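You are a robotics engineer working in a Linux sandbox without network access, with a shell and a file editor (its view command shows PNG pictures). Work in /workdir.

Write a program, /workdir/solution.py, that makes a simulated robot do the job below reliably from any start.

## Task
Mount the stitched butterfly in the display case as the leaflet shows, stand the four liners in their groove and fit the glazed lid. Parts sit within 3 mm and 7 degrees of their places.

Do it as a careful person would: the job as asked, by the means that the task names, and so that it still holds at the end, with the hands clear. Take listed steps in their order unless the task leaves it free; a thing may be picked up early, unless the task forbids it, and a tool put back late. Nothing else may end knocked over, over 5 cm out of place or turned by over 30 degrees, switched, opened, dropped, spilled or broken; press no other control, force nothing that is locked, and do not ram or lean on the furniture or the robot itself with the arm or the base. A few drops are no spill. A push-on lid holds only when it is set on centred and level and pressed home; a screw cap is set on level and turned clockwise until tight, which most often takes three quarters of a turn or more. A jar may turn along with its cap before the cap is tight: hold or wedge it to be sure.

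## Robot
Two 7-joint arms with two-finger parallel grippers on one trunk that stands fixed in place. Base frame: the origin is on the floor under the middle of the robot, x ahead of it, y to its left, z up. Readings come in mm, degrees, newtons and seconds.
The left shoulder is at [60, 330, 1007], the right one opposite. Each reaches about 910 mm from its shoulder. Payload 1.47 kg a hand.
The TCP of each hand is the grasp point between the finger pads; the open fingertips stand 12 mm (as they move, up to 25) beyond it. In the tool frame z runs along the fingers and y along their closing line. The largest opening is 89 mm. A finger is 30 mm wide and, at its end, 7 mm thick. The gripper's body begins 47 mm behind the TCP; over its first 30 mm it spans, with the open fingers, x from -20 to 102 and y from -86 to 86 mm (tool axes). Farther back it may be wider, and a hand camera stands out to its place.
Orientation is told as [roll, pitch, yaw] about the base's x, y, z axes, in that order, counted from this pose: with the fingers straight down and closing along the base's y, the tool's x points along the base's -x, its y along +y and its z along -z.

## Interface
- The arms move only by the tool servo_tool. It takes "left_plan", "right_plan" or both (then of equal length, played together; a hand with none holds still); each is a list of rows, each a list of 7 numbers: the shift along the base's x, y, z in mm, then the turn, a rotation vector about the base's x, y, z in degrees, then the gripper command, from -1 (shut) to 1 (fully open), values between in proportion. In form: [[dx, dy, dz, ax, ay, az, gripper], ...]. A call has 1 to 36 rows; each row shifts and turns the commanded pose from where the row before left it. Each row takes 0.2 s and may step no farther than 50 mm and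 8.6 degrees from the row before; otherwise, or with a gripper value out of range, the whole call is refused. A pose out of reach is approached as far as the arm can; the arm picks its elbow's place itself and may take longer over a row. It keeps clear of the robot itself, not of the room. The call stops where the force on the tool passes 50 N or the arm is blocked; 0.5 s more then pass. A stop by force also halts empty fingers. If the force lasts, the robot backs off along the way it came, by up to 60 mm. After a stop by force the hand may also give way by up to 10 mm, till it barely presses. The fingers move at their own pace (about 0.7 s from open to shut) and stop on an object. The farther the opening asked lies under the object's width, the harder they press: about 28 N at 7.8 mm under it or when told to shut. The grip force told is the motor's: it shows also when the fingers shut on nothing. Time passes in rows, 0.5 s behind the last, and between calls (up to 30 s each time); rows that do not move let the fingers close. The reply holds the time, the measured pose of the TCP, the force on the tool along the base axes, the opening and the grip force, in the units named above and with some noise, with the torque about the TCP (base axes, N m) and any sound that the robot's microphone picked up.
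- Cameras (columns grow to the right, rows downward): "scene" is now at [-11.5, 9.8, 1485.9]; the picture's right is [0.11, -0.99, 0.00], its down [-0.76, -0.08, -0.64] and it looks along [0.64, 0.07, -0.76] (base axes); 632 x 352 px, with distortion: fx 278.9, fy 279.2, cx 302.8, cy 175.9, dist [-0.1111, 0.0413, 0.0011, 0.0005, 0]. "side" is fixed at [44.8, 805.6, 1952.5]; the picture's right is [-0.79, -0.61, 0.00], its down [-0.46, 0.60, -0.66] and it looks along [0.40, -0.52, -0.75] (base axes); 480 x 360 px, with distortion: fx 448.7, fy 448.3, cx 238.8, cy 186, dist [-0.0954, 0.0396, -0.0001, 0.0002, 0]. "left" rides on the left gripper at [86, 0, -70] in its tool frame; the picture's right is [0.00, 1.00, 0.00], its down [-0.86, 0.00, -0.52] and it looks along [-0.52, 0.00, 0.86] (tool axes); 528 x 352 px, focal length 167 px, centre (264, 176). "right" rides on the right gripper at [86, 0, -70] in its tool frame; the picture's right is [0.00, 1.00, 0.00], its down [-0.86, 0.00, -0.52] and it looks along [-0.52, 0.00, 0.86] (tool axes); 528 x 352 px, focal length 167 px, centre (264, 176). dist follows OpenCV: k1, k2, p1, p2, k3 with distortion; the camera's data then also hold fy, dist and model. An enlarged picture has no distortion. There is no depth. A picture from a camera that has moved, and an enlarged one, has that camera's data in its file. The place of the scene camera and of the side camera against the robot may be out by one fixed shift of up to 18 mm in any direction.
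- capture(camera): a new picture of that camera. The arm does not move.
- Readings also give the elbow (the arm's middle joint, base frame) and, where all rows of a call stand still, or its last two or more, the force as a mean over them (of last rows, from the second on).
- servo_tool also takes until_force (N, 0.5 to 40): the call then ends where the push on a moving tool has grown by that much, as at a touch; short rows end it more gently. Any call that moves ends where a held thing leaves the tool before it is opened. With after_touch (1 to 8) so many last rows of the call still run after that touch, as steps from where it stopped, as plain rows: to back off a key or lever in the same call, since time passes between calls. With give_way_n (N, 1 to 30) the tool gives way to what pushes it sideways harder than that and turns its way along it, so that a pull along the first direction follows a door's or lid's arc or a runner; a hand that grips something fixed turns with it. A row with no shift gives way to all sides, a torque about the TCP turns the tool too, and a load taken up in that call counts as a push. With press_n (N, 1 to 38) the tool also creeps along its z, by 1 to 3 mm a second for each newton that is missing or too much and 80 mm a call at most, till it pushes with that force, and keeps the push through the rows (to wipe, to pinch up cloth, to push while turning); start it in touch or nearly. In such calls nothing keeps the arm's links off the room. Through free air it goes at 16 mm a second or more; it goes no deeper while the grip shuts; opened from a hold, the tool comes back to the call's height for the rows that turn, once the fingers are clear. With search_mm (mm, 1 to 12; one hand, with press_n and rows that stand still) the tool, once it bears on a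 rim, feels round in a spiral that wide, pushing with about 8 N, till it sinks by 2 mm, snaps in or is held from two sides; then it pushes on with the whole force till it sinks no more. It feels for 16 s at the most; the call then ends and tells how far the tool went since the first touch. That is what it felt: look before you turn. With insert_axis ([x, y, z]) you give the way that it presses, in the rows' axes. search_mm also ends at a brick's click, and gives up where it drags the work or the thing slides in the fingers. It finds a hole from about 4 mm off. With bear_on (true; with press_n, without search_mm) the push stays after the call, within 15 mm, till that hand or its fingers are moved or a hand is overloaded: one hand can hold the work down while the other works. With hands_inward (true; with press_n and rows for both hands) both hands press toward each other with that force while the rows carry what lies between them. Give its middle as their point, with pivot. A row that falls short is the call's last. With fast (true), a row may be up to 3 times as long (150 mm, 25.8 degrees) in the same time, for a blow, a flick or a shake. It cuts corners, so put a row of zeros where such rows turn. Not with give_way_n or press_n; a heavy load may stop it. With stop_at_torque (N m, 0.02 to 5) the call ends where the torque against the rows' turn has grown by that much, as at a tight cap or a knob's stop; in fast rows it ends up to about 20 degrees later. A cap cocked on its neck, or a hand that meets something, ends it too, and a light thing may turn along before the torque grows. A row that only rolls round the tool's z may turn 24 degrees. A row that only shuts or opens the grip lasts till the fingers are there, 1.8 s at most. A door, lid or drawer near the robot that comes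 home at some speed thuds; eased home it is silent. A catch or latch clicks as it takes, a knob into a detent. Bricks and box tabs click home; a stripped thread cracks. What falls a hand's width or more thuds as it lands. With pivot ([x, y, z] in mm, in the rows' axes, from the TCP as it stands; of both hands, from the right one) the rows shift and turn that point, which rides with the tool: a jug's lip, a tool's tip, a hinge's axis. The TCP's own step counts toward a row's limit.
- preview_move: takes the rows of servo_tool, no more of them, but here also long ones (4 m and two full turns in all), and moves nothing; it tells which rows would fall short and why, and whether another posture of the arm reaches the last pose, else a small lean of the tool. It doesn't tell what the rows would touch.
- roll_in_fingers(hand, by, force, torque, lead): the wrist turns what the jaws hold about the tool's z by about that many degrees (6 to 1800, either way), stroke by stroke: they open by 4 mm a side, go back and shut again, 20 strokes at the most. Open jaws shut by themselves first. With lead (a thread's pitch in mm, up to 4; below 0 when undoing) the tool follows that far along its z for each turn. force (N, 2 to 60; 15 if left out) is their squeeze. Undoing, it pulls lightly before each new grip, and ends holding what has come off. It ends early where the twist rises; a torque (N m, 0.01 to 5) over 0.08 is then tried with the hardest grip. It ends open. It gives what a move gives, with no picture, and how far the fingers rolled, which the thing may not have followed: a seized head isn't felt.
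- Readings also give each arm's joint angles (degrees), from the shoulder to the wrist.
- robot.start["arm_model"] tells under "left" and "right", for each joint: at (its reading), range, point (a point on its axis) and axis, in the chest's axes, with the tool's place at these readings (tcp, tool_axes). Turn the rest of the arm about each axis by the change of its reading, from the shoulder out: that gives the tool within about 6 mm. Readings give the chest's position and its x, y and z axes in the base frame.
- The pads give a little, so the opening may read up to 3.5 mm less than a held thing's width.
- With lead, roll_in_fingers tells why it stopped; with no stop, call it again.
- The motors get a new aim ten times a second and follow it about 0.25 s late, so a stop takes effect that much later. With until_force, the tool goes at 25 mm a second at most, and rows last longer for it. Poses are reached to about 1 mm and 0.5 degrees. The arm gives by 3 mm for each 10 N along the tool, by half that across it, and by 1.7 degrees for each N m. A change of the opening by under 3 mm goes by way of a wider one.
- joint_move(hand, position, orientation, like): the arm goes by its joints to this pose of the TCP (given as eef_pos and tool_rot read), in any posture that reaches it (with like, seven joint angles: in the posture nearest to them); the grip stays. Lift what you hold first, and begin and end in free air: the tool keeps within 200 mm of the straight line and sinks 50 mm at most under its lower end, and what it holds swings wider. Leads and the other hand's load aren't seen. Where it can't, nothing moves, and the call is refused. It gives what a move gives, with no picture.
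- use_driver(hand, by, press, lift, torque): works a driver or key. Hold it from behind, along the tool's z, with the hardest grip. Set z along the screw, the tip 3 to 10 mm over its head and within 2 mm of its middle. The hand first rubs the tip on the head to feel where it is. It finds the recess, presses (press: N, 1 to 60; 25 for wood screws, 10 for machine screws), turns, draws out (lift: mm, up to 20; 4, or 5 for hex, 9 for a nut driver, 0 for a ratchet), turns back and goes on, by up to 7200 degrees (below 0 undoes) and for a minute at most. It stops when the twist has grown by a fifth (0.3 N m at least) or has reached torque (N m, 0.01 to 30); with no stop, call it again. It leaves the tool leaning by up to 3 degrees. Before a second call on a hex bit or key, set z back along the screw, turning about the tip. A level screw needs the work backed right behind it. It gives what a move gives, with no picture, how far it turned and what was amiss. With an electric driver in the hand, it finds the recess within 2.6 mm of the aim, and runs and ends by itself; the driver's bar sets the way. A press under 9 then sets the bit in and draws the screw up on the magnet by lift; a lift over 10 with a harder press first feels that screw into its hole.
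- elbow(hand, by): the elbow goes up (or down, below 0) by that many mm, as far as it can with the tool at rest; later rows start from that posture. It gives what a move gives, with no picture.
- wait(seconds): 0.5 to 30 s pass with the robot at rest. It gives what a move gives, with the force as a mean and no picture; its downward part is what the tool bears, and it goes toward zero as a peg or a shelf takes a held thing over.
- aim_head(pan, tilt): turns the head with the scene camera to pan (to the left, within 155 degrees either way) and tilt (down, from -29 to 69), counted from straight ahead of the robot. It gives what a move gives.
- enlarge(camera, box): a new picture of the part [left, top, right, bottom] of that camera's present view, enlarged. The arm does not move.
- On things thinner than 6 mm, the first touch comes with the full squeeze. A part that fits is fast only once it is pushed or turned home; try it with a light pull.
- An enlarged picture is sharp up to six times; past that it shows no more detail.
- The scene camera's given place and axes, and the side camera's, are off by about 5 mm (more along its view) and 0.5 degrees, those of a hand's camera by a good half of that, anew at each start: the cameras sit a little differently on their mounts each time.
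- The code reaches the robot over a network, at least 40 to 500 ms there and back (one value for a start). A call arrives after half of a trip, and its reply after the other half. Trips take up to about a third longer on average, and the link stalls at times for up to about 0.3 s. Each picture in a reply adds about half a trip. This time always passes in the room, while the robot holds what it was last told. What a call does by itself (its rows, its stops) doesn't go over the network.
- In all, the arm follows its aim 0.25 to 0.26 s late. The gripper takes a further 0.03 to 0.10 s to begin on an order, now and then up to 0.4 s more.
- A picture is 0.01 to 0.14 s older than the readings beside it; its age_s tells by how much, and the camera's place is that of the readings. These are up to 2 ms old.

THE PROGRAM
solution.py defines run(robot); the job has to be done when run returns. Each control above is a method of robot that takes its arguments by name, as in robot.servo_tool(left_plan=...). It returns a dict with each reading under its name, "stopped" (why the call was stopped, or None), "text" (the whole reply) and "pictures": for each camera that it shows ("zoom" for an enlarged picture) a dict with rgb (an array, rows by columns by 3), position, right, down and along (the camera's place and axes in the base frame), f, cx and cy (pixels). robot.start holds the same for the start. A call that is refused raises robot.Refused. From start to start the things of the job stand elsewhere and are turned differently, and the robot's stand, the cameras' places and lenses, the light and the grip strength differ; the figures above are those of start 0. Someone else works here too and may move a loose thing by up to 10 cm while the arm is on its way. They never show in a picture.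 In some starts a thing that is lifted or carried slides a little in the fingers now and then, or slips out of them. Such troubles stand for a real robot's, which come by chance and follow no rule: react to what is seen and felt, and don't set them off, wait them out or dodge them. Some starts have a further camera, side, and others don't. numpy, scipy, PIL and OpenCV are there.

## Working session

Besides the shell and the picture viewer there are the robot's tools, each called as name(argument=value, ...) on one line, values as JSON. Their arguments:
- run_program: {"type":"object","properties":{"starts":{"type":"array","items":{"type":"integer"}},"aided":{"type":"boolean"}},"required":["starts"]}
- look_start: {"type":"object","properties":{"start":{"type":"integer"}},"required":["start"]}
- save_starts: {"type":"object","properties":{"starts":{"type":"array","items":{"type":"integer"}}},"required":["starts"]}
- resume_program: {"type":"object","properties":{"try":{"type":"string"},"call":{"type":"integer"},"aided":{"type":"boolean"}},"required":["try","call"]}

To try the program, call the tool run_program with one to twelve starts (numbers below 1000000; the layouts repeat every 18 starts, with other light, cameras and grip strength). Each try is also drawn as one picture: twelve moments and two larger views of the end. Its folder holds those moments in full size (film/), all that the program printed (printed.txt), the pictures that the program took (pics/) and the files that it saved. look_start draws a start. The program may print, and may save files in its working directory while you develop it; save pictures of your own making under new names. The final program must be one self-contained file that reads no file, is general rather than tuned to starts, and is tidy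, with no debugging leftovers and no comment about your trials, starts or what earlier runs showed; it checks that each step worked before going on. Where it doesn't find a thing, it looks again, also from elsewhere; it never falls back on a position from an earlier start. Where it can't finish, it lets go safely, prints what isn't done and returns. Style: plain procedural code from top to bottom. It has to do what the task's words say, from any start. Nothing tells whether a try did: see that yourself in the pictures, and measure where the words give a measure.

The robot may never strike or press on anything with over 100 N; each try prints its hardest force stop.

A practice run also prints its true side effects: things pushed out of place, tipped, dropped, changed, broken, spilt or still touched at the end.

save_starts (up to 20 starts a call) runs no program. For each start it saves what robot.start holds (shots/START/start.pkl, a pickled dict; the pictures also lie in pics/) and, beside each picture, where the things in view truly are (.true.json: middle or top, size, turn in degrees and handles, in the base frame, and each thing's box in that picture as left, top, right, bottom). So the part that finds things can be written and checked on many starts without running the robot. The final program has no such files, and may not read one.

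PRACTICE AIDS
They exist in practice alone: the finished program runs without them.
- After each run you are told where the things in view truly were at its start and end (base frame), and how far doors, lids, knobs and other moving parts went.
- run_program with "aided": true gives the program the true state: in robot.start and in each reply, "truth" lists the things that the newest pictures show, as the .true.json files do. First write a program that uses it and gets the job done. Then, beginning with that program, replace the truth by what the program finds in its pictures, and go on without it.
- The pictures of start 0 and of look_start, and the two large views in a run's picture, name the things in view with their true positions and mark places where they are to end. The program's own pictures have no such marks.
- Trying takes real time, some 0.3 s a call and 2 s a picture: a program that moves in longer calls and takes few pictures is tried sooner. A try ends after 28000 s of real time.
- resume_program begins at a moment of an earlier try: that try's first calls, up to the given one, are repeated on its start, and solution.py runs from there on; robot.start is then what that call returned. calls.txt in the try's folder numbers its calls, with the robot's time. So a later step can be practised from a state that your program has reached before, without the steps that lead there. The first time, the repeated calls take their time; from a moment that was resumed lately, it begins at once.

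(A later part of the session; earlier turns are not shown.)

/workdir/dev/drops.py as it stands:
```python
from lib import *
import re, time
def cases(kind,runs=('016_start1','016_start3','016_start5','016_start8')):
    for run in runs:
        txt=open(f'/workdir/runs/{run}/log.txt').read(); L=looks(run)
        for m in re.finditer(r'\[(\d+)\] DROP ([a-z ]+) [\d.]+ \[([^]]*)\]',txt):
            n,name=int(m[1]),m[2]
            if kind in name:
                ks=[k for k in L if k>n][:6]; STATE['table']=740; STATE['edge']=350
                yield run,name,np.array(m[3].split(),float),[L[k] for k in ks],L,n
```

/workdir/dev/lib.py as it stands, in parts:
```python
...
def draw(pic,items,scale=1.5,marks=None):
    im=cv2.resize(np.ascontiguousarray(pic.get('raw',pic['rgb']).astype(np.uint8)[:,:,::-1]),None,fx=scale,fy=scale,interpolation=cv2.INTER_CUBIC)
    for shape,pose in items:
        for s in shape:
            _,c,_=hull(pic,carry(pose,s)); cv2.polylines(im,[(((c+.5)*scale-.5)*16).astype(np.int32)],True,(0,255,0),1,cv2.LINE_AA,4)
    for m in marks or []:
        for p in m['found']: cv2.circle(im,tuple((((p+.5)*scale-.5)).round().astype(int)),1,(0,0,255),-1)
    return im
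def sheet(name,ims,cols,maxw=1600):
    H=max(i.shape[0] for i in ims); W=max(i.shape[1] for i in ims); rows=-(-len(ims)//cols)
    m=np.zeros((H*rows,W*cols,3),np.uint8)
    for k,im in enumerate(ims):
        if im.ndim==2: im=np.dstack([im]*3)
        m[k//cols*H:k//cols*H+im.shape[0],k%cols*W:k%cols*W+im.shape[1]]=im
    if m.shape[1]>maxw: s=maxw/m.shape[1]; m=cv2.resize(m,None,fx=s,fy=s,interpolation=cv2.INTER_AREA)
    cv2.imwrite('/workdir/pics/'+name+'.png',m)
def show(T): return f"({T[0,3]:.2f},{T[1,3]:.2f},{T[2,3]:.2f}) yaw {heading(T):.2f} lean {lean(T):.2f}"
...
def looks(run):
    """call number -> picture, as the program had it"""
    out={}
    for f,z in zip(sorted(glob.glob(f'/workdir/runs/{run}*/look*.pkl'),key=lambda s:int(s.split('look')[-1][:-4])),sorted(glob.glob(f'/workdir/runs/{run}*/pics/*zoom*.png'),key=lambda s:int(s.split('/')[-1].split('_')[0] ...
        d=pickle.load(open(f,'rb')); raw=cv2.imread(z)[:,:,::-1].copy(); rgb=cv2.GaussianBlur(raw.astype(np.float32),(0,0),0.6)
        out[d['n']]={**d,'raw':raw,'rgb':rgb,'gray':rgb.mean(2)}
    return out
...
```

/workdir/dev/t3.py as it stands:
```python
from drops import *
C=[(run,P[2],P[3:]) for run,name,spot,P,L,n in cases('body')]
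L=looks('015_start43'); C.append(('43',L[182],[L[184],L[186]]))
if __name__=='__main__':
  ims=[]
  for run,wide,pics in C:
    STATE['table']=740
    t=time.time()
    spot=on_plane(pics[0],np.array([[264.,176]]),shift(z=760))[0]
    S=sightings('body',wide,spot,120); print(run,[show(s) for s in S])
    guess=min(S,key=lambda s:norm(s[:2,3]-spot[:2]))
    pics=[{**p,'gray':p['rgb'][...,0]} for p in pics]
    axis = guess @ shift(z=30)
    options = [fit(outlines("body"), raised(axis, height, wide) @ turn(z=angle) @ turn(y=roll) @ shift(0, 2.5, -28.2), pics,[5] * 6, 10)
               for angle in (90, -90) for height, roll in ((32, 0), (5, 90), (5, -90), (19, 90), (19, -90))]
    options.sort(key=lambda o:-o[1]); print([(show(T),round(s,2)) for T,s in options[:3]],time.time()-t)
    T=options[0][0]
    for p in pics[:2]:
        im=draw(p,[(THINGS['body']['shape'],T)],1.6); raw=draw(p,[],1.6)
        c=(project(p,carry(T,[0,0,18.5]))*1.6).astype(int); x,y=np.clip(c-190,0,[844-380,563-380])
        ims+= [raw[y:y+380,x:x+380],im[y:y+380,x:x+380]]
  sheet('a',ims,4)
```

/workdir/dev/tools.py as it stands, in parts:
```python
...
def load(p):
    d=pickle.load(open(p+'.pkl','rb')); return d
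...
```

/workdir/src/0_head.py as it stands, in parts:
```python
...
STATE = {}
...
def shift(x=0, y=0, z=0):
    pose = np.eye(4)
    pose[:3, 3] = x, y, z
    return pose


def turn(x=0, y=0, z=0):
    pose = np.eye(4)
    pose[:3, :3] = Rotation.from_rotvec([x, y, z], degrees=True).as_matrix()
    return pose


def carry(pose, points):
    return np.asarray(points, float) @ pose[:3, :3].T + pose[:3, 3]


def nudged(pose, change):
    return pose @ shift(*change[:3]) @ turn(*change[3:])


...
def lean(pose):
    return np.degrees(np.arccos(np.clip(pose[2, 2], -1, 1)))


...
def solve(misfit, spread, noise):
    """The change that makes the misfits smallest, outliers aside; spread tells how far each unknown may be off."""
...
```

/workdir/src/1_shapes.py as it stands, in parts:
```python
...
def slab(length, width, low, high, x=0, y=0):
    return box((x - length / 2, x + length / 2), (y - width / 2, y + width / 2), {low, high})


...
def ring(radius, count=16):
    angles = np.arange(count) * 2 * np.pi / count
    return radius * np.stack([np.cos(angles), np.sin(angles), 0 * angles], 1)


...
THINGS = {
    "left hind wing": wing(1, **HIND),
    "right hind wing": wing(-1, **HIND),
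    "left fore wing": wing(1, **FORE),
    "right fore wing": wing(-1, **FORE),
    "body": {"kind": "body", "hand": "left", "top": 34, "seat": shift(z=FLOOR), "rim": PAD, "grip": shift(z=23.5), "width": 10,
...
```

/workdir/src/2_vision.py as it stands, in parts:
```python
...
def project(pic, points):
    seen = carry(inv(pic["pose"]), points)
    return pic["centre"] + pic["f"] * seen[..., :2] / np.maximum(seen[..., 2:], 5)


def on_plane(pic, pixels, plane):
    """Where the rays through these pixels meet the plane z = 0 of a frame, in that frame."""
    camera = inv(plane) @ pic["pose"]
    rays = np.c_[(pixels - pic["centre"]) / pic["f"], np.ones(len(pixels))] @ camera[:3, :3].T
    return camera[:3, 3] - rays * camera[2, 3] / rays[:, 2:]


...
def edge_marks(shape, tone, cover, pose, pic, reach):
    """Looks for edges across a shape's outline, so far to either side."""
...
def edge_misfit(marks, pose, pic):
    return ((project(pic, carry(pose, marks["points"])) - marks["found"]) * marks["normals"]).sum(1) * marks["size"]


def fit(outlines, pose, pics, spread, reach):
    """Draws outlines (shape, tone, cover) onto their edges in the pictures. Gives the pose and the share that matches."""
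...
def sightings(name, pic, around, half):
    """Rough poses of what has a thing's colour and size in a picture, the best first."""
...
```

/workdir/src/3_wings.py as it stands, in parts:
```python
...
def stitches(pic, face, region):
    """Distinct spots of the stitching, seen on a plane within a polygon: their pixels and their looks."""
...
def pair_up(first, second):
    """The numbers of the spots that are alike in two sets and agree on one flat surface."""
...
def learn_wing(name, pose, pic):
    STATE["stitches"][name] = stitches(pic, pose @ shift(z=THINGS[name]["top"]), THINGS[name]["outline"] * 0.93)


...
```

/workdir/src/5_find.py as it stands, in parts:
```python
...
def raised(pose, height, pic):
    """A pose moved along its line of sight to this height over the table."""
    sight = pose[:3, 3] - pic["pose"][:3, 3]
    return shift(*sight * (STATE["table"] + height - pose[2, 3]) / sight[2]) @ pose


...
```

View /workdir/pics/a.png

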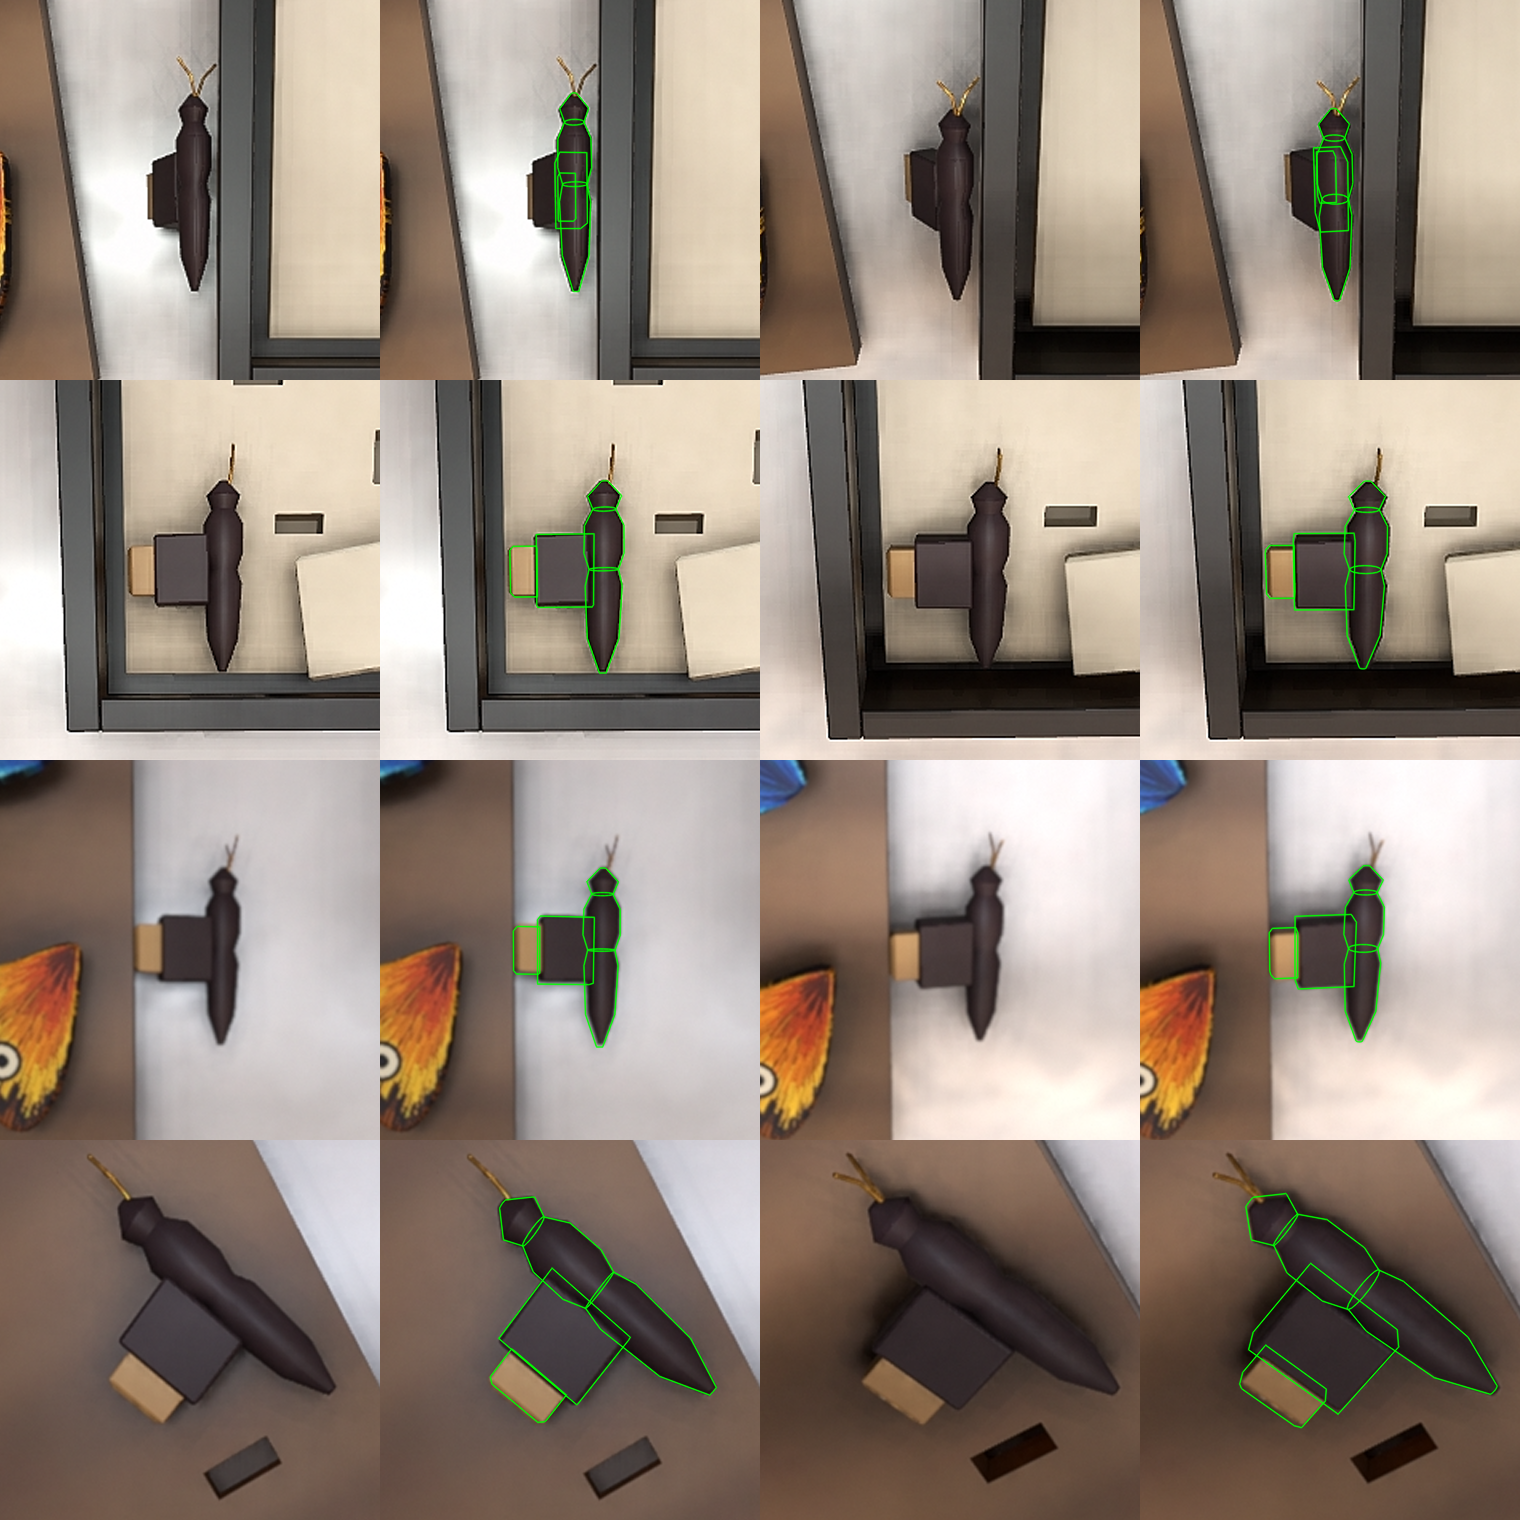

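```bash
cd /workdir/dev; cat > t4.py <<'E'
from t3 import *
import lib
L2=looks('014_start22'); C.append(('22',L2[162],[L2[164],L2[166]]))
L2=looks('015_start43'); C.append(('43up',L2[166] if 166 in L2 else L2[167],[L2[k] for k in sorted(L2) if k>166][:3][-2:] if 166 not in L2 else [L2[k] for k in sorted(L2) if k>166][:2]))
def spindle(*stations):
    return np.vstack([ring(radius)[:, [0, 2, 1]] + [0, y, 29] for y, radius in stations])
THINGS['body']['shape']=[spindle((-30.1, 0.85), (-19.6, 4), (-4.3, 4.6), (0.6, 3.65)),
                       spindle((0.6, 3.65), (5.2, 4.95), (13, 4.8), (17.6, 2.8)),
                       spindle((17.6, 2.8), (21.2, 4.1), (25.2, 0.85)),
                       slab(8, 20, 8, 26), np.vstack([slab(5, 14, 1, 8), slab(3, 12, 0, 0)])]
S_=THINGS['body']['shape']
OUT=[(S_[:4],-1,S_[4:]),(S_[4:],0,S_[:4])]
ims=[]
for run,wide,pics in C:
    STATE['table']=740
    t=time.time()
    spot=on_plane(pics[0],np.array([[264.,176]]),shift(z=760))[0]
    S=sightings('body',wide,spot,120)
    guess=min(S,key=lambda s:norm(s[:2,3]-spot[:2]))
    pics=[{**p,'gray':p['rgb'][...,0]} for p in pics]
    axis = guess @ shift(z=30)
    sp=[fit([(S_[:3],-1,[])], raised(axis, height, wide) @ turn(z=angle) @ shift(0, 2.5, -29), pics, [5,5,5,8,0,8], 10) for angle in (90,-90) for height in (6,20,34)]
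    print(run,[round(s,2) for _,s in sp])
    T=max(sp,key=lambda o:o[1])[0]
    options=[fit(OUT,T@shift(z=29)@turn(y=roll)@shift(z=-29),pics,[2,2,2,3,8,3],2.5) for roll in range(-120,121,15)]
    print([round(float(s),2) for _,s in options])
    options.sort(key=lambda o:-o[1]); print([(show(T),round(float(s),2)) for T,s in options[:3]],time.time()-t)
    T=options[0][0]
    for p in pics[:2]:
        im=draw(p,[(THINGS['body']['shape'],T)],1.6)
        c=(project(p,carry(T,[0,0,18.5]))*1.6).astype(int); x,y=np.clip(c-190,0,[844-380,563-380])
        ims+= [im[y:y+380,x:x+380]]
sheet('a',ims,4)
E
python3 t4.py
```

```text
016_start3 [np.float64(0.84), np.float64(0.84), np.float64(0.84), np.float64(0.53), np.float64(0.54), np.float64(0.54)]
[0.6, 0.55, 0.52, 0.61, 0.63, 0.58, 0.69, 0.75, 0.72, 0.82, 0.93, 0.71, 0.63, 0.6, 0.61, 0.6, 0.6]
[('(557.79,63.16,740.06) yaw -88.69 lean 28.58', 0.93), ('(557.29,56.47,737.70) yaw -88.73 lean 14.50', 0.82), ('(557.82,42.43,737.35) yaw -88.64 lean 13.79', 0.75)] 5.353214263916016
016_start5 [np.float64(0.44), np.float64(0.44), np.float64(0.44), np.float64(0.36), np.float64(0.39), np.float64(0.37)]
[0.4, 0.4, 0.38, 0.4, 0.41, 0.44, 0.43, 0.48, 0.49, 0.43, 0.43, 0.46, 0.61, 0.62, 0.63, 0.52, 0.49]
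[('(497.92,-26.37,757.24) yaw -91.40 lean 85.92', 0.63), ('(497.92,-26.37,757.23) yaw -91.22 lean 85.84', 0.62), ('(497.86,-26.44,756.93) yaw -92.21 lean 84.21', 0.61)] 8.452076435089111
016_start8 [np.float64(0.63), np.float64(0.63), np.float64(0.63), np.float64(0.53), np.float64(0.56), np.float64(0.56)]
[0.41, 0.39, 0.39, 0.4, 0.41, 0.42, 0.49, 0.66, 0.68, 0.61, 0.54, 0.53, 0.54, 0.73, 0.73, 0.74, 0.74]
[('(539.85,184.33,756.07) yaw -88.44 lean 112.22', 0.74), ('(539.88,184.35,756.00) yaw -88.82 lean 112.05', 0.74), ('(539.95,184.50,755.47) yaw -89.51 lean 111.14', 0.73)] 6.735206365585327
43 [np.float64(0.4), np.float64(0.4), np.float64(0.41), np.float64(0.3), np.float64(0.3), np.float64(0.32)]
[0.31, 0.31, 0.3, 0.28, 0.32, 0.32, 0.32, 0.42, 0.47, 0.41, 0.32, 0.37, 0.33, 0.34, 0.32, 0.32, 0.29]
[('(465.49,159.57,754.41) yaw -62.18 lean 25.34', 0.47), ('(468.29,155.46,754.00) yaw -59.94 lean 26.81', 0.42), ('(461.40,167.17,757.23) yaw -66.35 lean 30.81', 0.41)] 4.870637655258179
22 [np.float64(0.56), np.float64(0.57), np.float64(0.51), np.float64(0.88), np.float64(0.88), np.float64(0.88)]
[0.57, 0.55, 0.54, 0.57, 0.57, 0.62, 0.69, 0.8, 0.93, 0.84, 0.73, 0.63, 0.62, 0.58, 0.55, 0.58, 0.58]
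[('(504.15,195.59,745.09) yaw -94.72 lean 1.50', 0.93), ('(504.38,201.23,745.74) yaw -94.60 lean 9.94', 0.84), ('(503.48,190.91,745.46) yaw -94.78 lean 10.73', 0.8)] 4.439558982849121
43up [np.float64(0.37), np.float64(0.88), np.float64(0.87), np.float64(0.47), np.float64(0.53), np.float64(0.54)]
[0.58, 0.57, 0.55, 0.59, 0.58, 0.61, 0.72, 0.84, 0.9, 0.82, 0.7, 0.61, 0.61, 0.58, 0.53, 0.57, 0.58]
[('(436.88,239.77,744.55) yaw -80.85 lean 0.81', 0.9), ('(438.09,237.98,744.67) yaw -80.98 lean 4.95', 0.84), ('(435.87,247.91,745.93) yaw -80.80 lean 15.82', 0.82)] 4.9632391929626465
```

```bash
cd /workdir/dev; cat > t5.py <<'E'
from t3 import *
L2=looks('014_start22'); C.append(('22',L2[162],[L2[164],L2[166]]))
def make(g):
    sz,cz,lo,pl,pw,tl=g[:6]; y=g[6:15]; r=g[15:24]
    sp=lambda *ks: np.vstack([ring(r[k])[:, [0, 2, 1]]*[1,1,sz] + [0, y[k], cz] for k in ks])
    return [sp(0,1,2,3),sp(3,4,5,6),sp(6,7,8),slab(pw,pl,lo,26),np.vstack([slab(5, tl, 1, lo), slab(3, tl-2, 0, 0)])]
g=np.array([1.22,28.2,8,20,8,14,-30.1,-19.6,-4.3,.6,5.2,13,17.6,21.2,25.2,.85,4,4.6,3.65,4.95,4.8,2.8,4.1,.85])
def P(x,y,z,yaw,roll): return shift(x,y,z)@turn(z=yaw)@turn(y=roll)
T=[P(557.79,63.16,740.06,-88.7,28.6),P(498.06,-26.22,758.44,-88.35,88.9),P(539.76,186.22,749.18,-89.76,96.7),P(463.35,189.46,759.74,-61.2,92),P(503.7,196.2,745.7,-94.7,0)]
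PP=[[{**p,'gray':p['rgb'][...,0]} for p in c[2]] for c in C]
gs=np.r_[.2,1,.5,.5,.5,.5,[1]*9,[.4]*9]
for reach in (1.5,1.5,1,1):
    S=make(g); V=np.vstack(S); D=np.stack([(np.vstack(make(g+e*1e-3))-V)/1e-3 for e in np.eye(len(g))],-1); st=np.cumsum([0]+[len(s) for s in S])
    def dP(Q):
        out=[]
        for q in Q:
            best=None
            for s0,s in zip(st,S):
                a=s[:,None];d=s[None]-a;t=((q-a)*d).sum(-1)/((d*d).sum(-1)+1e-9);e=norm(a+d*t[...,None]-q,axis=-1)+(t<0)+(t>1)
                i,j=np.unravel_index(e.argmin(),e.shape)
                if best is None or e[i,j]<best[0]: best=(e[i,j],D[s0+i]*(1-t[i,j])+D[s0+j]*t[i,j])
            out.append(best[1])
        return np.array(out).reshape(-1,3,len(g))
    M=[[(m,dP(m['points']),p) for p in ps for o in [(S[:4],-1,S[4:]),(S[4:],0,S[:4])] for m in [edge_marks(*o,t,p,reach)]] for t,ps in zip(T,PP)]
    n=len(g)
    def mis(v): return np.concatenate([edge_misfit({**m,'points':m['points']+j@v[:n]},nudged(T[k],v[n+6*k:n+6*k+6]),p) for k in range(len(T)) for m,j,p in M[k]])
    v=solve(mis,np.r_[gs,[2]*6*len(T)],reach/5); g=g+v[:n]; T=[nudged(t,v[n+6*k:n+6*k+6]) for k,t in enumerate(T)]
    print(g,np.median(abs(mis(v))))
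S=make(g); ims=[]
for t,ps in zip(T,PP):
    print(show(t),fit([(S[:4],-1,S[4:]),(S[4:],0,S[:4])],t,ps,[1]*6,1)[1],fit([(S,-1,[])],t,ps,[1]*6,1)[1])
    p=ps[0]; im=draw(p,[(S,t)],2.2); c=(project(p,carry(t,[0,0,18.5]))*2.2).astype(int); x,y=np.clip(c-250,0,[1161-500,774-500]); ims+=[im[y:y+500,x:x+500]]
sheet('a',ims[1:4],3)
E
python3 t5.py
```

```text
[  1.19  27.75   7.78  19.71   8.03  13.26 -30.2  -20.02  -4.42   0.66   5.05  12.67  17.07  21.17  25.13   0.94   4.     4.69   3.65   4.94   4.98   3.05
   3.99   0.82] 0.3691949253778004
[  1.19  27.76   7.81  19.71   7.91  13.18 -29.96 -20.07  -4.41   0.46   5.07  12.65  17.03  21.11  25.17   1.08   3.96   4.7    3.67   4.89   4.99   3.09
   4.02   0.83] 0.15275088003844395
[  1.19  27.76   7.8   19.71   7.83  13.21 -29.89 -20.09  -4.3    0.35   4.94  12.71  17.04  21.05  25.19   1.09   3.95   4.7    3.63   4.86   5.01   3.01
   4.07   0.84] 0.14190288794789102
[  1.19  27.77   7.78  19.7    7.84  13.18 -29.88 -20.11  -4.28   0.32   4.98  12.72  17.03  21.04  25.22   1.08   3.96   4.69   3.64   4.85   5.     3.02
   4.05   0.85] 0.14114592654645247
(557.82,63.10,741.33) yaw -88.74 lean 29.67 0.9743589743589743 0.971830985915493
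(498.13,-26.67,759.30) yaw -88.18 lean 90.62 0.7644628099173554 0.6571428571428571
(539.90,184.48,754.65) yaw -89.19 lean 108.62 0.9541666666666667 0.8106995884773662
(463.41,188.98,759.19) yaw -60.76 lean 90.71 0.8 0.6375
(503.54,195.62,746.06) yaw -94.57 lean 1.31 0.9291338582677166 0.9323308270676691
```

View /workdir/pics/a.png

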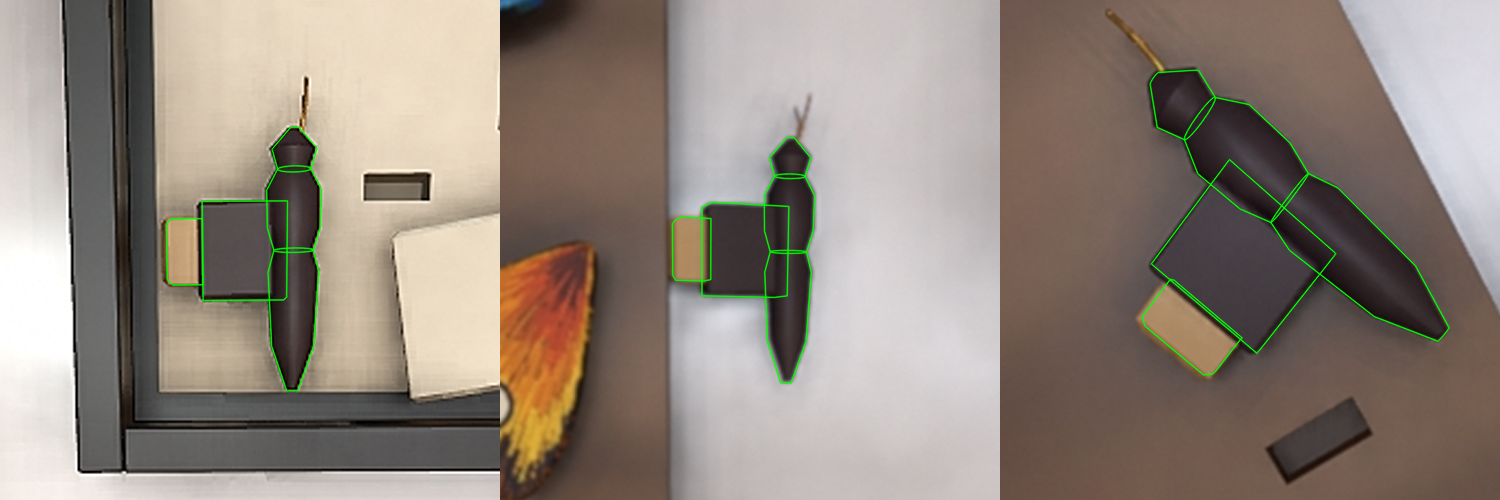

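```bash
cd /workdir/dev; cat > t6.py <<'E'
from drops import *
STATE['stitches']={}
def follow_wing(name, pose, pic):
    known, thing = STATE["stitches"][name], THINGS[name]
    for region in (ring(45), thing["outline"]):
        seen = stitches(pic, pose @ shift(z=thing["top"]), region)
        ones, twos = pair_up(known, seen)
        if len(ones) < 15:
            return None
        places, pixels = known["places"][ones], seen["pixels"][twos]
        _, spin, place = cv2.solvePnP(places, (pixels - pic["centre"]) / pic["f"], np.eye(3), None, flags=cv2.SOLVEPNP_IPPE)
        face = pic["pose"] @ shift(*place.ravel()) @ turn(*np.degrees(spin.ravel()))
        face = nudged(face, solve(lambda change: norm(place) / pic["f"] * (project(pic, carry(nudged(face, change), places)) - pixels).ravel(), [30] * 6, 0.2))
        pose = face @ shift(z=-thing["top"])
    follow_wing.n=len(ones)
    return pose
def match_wing(name, spot, pic):
    facing = shift(*spot - pic["pose"][:3, 3]) @ pic["pose"] @ turn(x=180)
    for slant, count in ((0, 1), (45, 4), (65, 7)):
        for angle in np.arange(count) * 180 / count:
            pose = follow_wing(name, facing @ turn(z=angle) @ turn(x=slant) @ shift(z=-THINGS[name]["top"]), pic)
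            if pose is not None:
                return pose,slant
    return None,None
for run,name,spot,P,L,n in cases('wing'):
    txt=open(f'/workdir/runs/{run}/log.txt').read()
    m=[m for m in re.finditer(r'\[(\d+)\]\s+< identify_wing \[([a-z ]+),\(([^|]*)\|([^,]*),',txt) if int(m[1])<n][-1]
    k=int(m[1]); T=shift(*map(float,m[3].split(',')))@turn(z=float(m[4])); learn_wing(name,T,L[k-2])
    print(run,name,[show(s) for s in sightings(name,P[2],spot,120)])
    for p in P[3:]:
        t=time.time(); S=sightings(name,p,spot,70)
        for g in S[:2]:
            T,sl=match_wing(name,carry(g,[0,0,26]),p)
            print('    ',g[:2,3].round(),None if T is None else (carry(T,[0,0,THINGS[name]['top']/2]).round(1),round(lean(T),1),sl,follow_wing.n,round(np.degrees(np.arccos(T[:3,2]@(p['pose'][:3,3]-T[:3,3])/norm(p['pose'][:3,3]-T[:3,3]))))),round(time.time()-t,1))
E
python3 t6.py
```

```text
016_start1 right fore wing ['(630.45,159.99,740.00) yaw -140.00 lean 0.00', '(608.45,211.99,740.00) yaw -70.00 lean 0.00']
     [612. 212.] (array([616.7, 213. , 765.2]), np.float64(44.5), 0, 43, 37) 0.9
     [634. 162.] None 4.0
     [630. 160.] None 3.8
     [608. 212.] None 7.1
     [608. 214.] (array([616.9, 212.8, 766.8]), np.float64(45.1), 45, 27, 52) 1.8
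     [632. 162.] None 5.1
016_start3 right hind wing ['(526.96,221.77,740.00) yaw -135.00 lean 0.00', '(544.96,119.77,740.00) yaw -180.00 lean 0.00']
     [527. 220.] (array([526.1, 217.7, 764. ]), np.float64(23.2), 0, 138, 16) 1.0
     [525. 222.] (array([526.4, 217.2, 763.7]), np.float64(23.0), 0, 79, 41) 0.8
     [525. 222.] (array([525.4, 217.5, 763.4]), np.float64(23.0), 0, 86, 34) 0.8Traceback (most recent call last):
  File "/workdir/dev/t6.py", line 28, in <module>
    k=int(m[1]); T=shift(*map(float,m[3].split(',')))@turn(z=float(m[4])); learn_wing(name,T,L[k-2])
                                                                                             ~^^^^^
KeyError: 226
```

```bash
cd /workdir/dev; sed -i 's/learn_wing(name,T,L\[k-2\])/learn_wing(name,T,L[[j for j in L if j<k][-1]])/' t6.py; python3 t6.py 2>&1 | sed 's/np.float64//; s/array//'
```

```text
016_start1 right fore wing ['(630.45,159.99,740.00) yaw -140.00 lean 0.00', '(608.45,211.99,740.00) yaw -70.00 lean 0.00']
     [612. 212.] (([616.7, 213. , 765.2]), (44.5), 0, 43, 37) 0.8
     [634. 162.] None 3.6
     [630. 160.] None 3.2
     [608. 212.] None 5.8
     [608. 214.] (([616.9, 212.8, 766.8]), (45.1), 45, 27, 52) 1.5
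     [632. 162.] None 4.5
016_start3 right hind wing ['(526.96,221.77,740.00) yaw -135.00 lean 0.00', '(544.96,119.77,740.00) yaw -180.00 lean 0.00']
     [527. 220.] (([526.1, 217.7, 764. ]), (23.2), 0, 138, 16) 0.9
     [525. 222.] (([526.4, 217.2, 763.7]), (23.0), 0, 79, 41) 0.9
     [525. 222.] (([525.4, 217.5, 763.4]), (23.0), 0, 86, 34) 0.8
016_start3 left fore wing ['(612.64,247.42,740.00) yaw -35.00 lean 0.00', '(644.64,137.42,740.00) yaw -120.00 lean 0.00']
     [647. 137.] None 3.0
     [643. 139.] (([636.7, 137.8, 764.3]), (53.1), 0, 50, 37) 0.9
     [643. 137.] (([636.5, 138.6, 763.9]), (53.0), 45, 33, 50) 1.5
016_start5 right hind wing ['(416.89,76.96,740.00) yaw -180.00 lean 0.00', '(466.89,24.96,740.00) yaw -180.00 lean 0.00']
     [423.  75.] None 3.5
     [467.  25.] (([464.7,  27.4, 751.7]), (42.7), 0, 40, 41) 4.1
     [425.  77.] None 3.4
     [467.  25.] (([464.6,  27.5, 749.9]), (42.3), 0, 72, 44) 3.8
     [421.  73.] None 3.1
     [465.  21.] (([464. ,  26.6, 750.3]), (42.2), 0, 96, 27) 3.5
016_start5 left fore wing ['(557.06,-25.77,740.00) yaw -100.00 lean 0.00']
     [561. -24.] None 2.9
     [551. -28.] (([546.2, -24.5, 778.2]), (77.4), 45, 43, 61) 1.9
     [555. -24.] None 3.1
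016_start8 right hind wing ['(514.83,218.89,740.00) yaw -180.00 lean 0.00', '(544.83,178.89,740.00) yaw -180.00 lean 0.00']
     [547. 179.] (([545.2, 175.9, 760.1]), (30.9), 0, 39, 34) 0.7
     [523. 217.] None 3.0
     [547. 179.] (([545.2, 175.9, 759.8]), (30.9), 45, 30, 42) 1.2
     [523. 217.] None 3.6
     [547. 179.] None 2.7
     [523. 217.] None 4.1
016_start8 left fore wing ['(614.83,184.13,740.00) yaw -135.00 lean 0.00']
     [619. 184.] None 2.4
     [615. 182.] None 2.3
Traceback (most recent call last):
  File "/workdir/dev/t6.py", line 33, in <module>
    T,sl=match_wing(name,carry(g,[0,0,26]),p)
         ~~~~~~~~~~^^^^^^^^^^^^^^^^^^^^^^^^^^
  File "/workdir/dev/t6.py", line 21, in match_wing
    pose = follow_wing(name, facing @ turn(z=angle) @ turn(x=slant) @ shift(z=-THINGS[name]["top"]), pic)
  File "/workdir/dev/t6.py", line 13, in follow_wing
    face = nudged(face, solve(lambda change: norm(place) / pic["f"] * (project(pic, carry(nudged(face, change), places)) - pixels).ravel(), [30] * 6, 0.2))
                        ~~~~~^^^^^^^^^^^^^^^^^^^^^^^^^^^^^^^^^^^^^^^^^^^^^^^^^^^^^^^^^^^^^^^^^^^^^^^^^^^^^^^^^^^^^^^^^^^^^^^^^^^^^^^^^^^^^^^^^^^^^^^^^^^^^
  File "/workdir/src/0_head.py", line 74, in solve
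    return least_squares(costs, np.zeros(len(free)), method="lm", xtol=1e-4, ftol=1e-4).x @ free
           ~~~~~~~~~~~~~^^^^^^^^^^^^^^^^^^^^^^^^^^^^^^^^^^^^^^^^^^^^^^^^^^^^^^^^^^^^^^^
ValueError: Residuals are not finite in the initial point.
```

```bash
cd /workdir/dev; cat > t7.py <<'E'
from drops import *
L=looks('015_start45'); ks=[k for k in L if 195<k<300]; print(ks)
ims=[L[k]['raw'][:,:,::-1] for k in ks if L[k]['camera']=='right']
txt=open('/workdir/runs/015_start45/log.txt').read()
sel=[int(m) for m in re.findall(r'fit [a-z]+liner \[(\d+)\]',txt)]; print(sel)
ims=[L[k]['raw'][:,:,::-1] for k in (sel[0],sel[-4],sel[-2])]
C=list(cases('liner'))
for i in (5,8,4):
    run,name,spot,P,_,n=C[i]; G=pickle.load(open('/tmp/g.pkl','rb'))[i]
    for p in P[4:5]:
        im=cv2.resize(p['raw'][:,:,::-1],None,fx=2,fy=2,interpolation=cv2.INTER_CUBIC); c=(project(p,carry(G,[0,0,18.5]))*2).astype(int); x,y=np.clip(c-[264,176],0,[528,352]); ims.append(im[y:y+352,x:x+528])
sheet('a',ims,3)
E
python3 t7.py
```

```text
[201, 204, 205, 221, 222, 224, 226, 232, 235, 236, 249, 250, 252, 254, 261, 264, 265, 276, 277, 279, 281, 287, 289, 290]
[195, 221, 226, 249, 254, 276, 281, 301]
```

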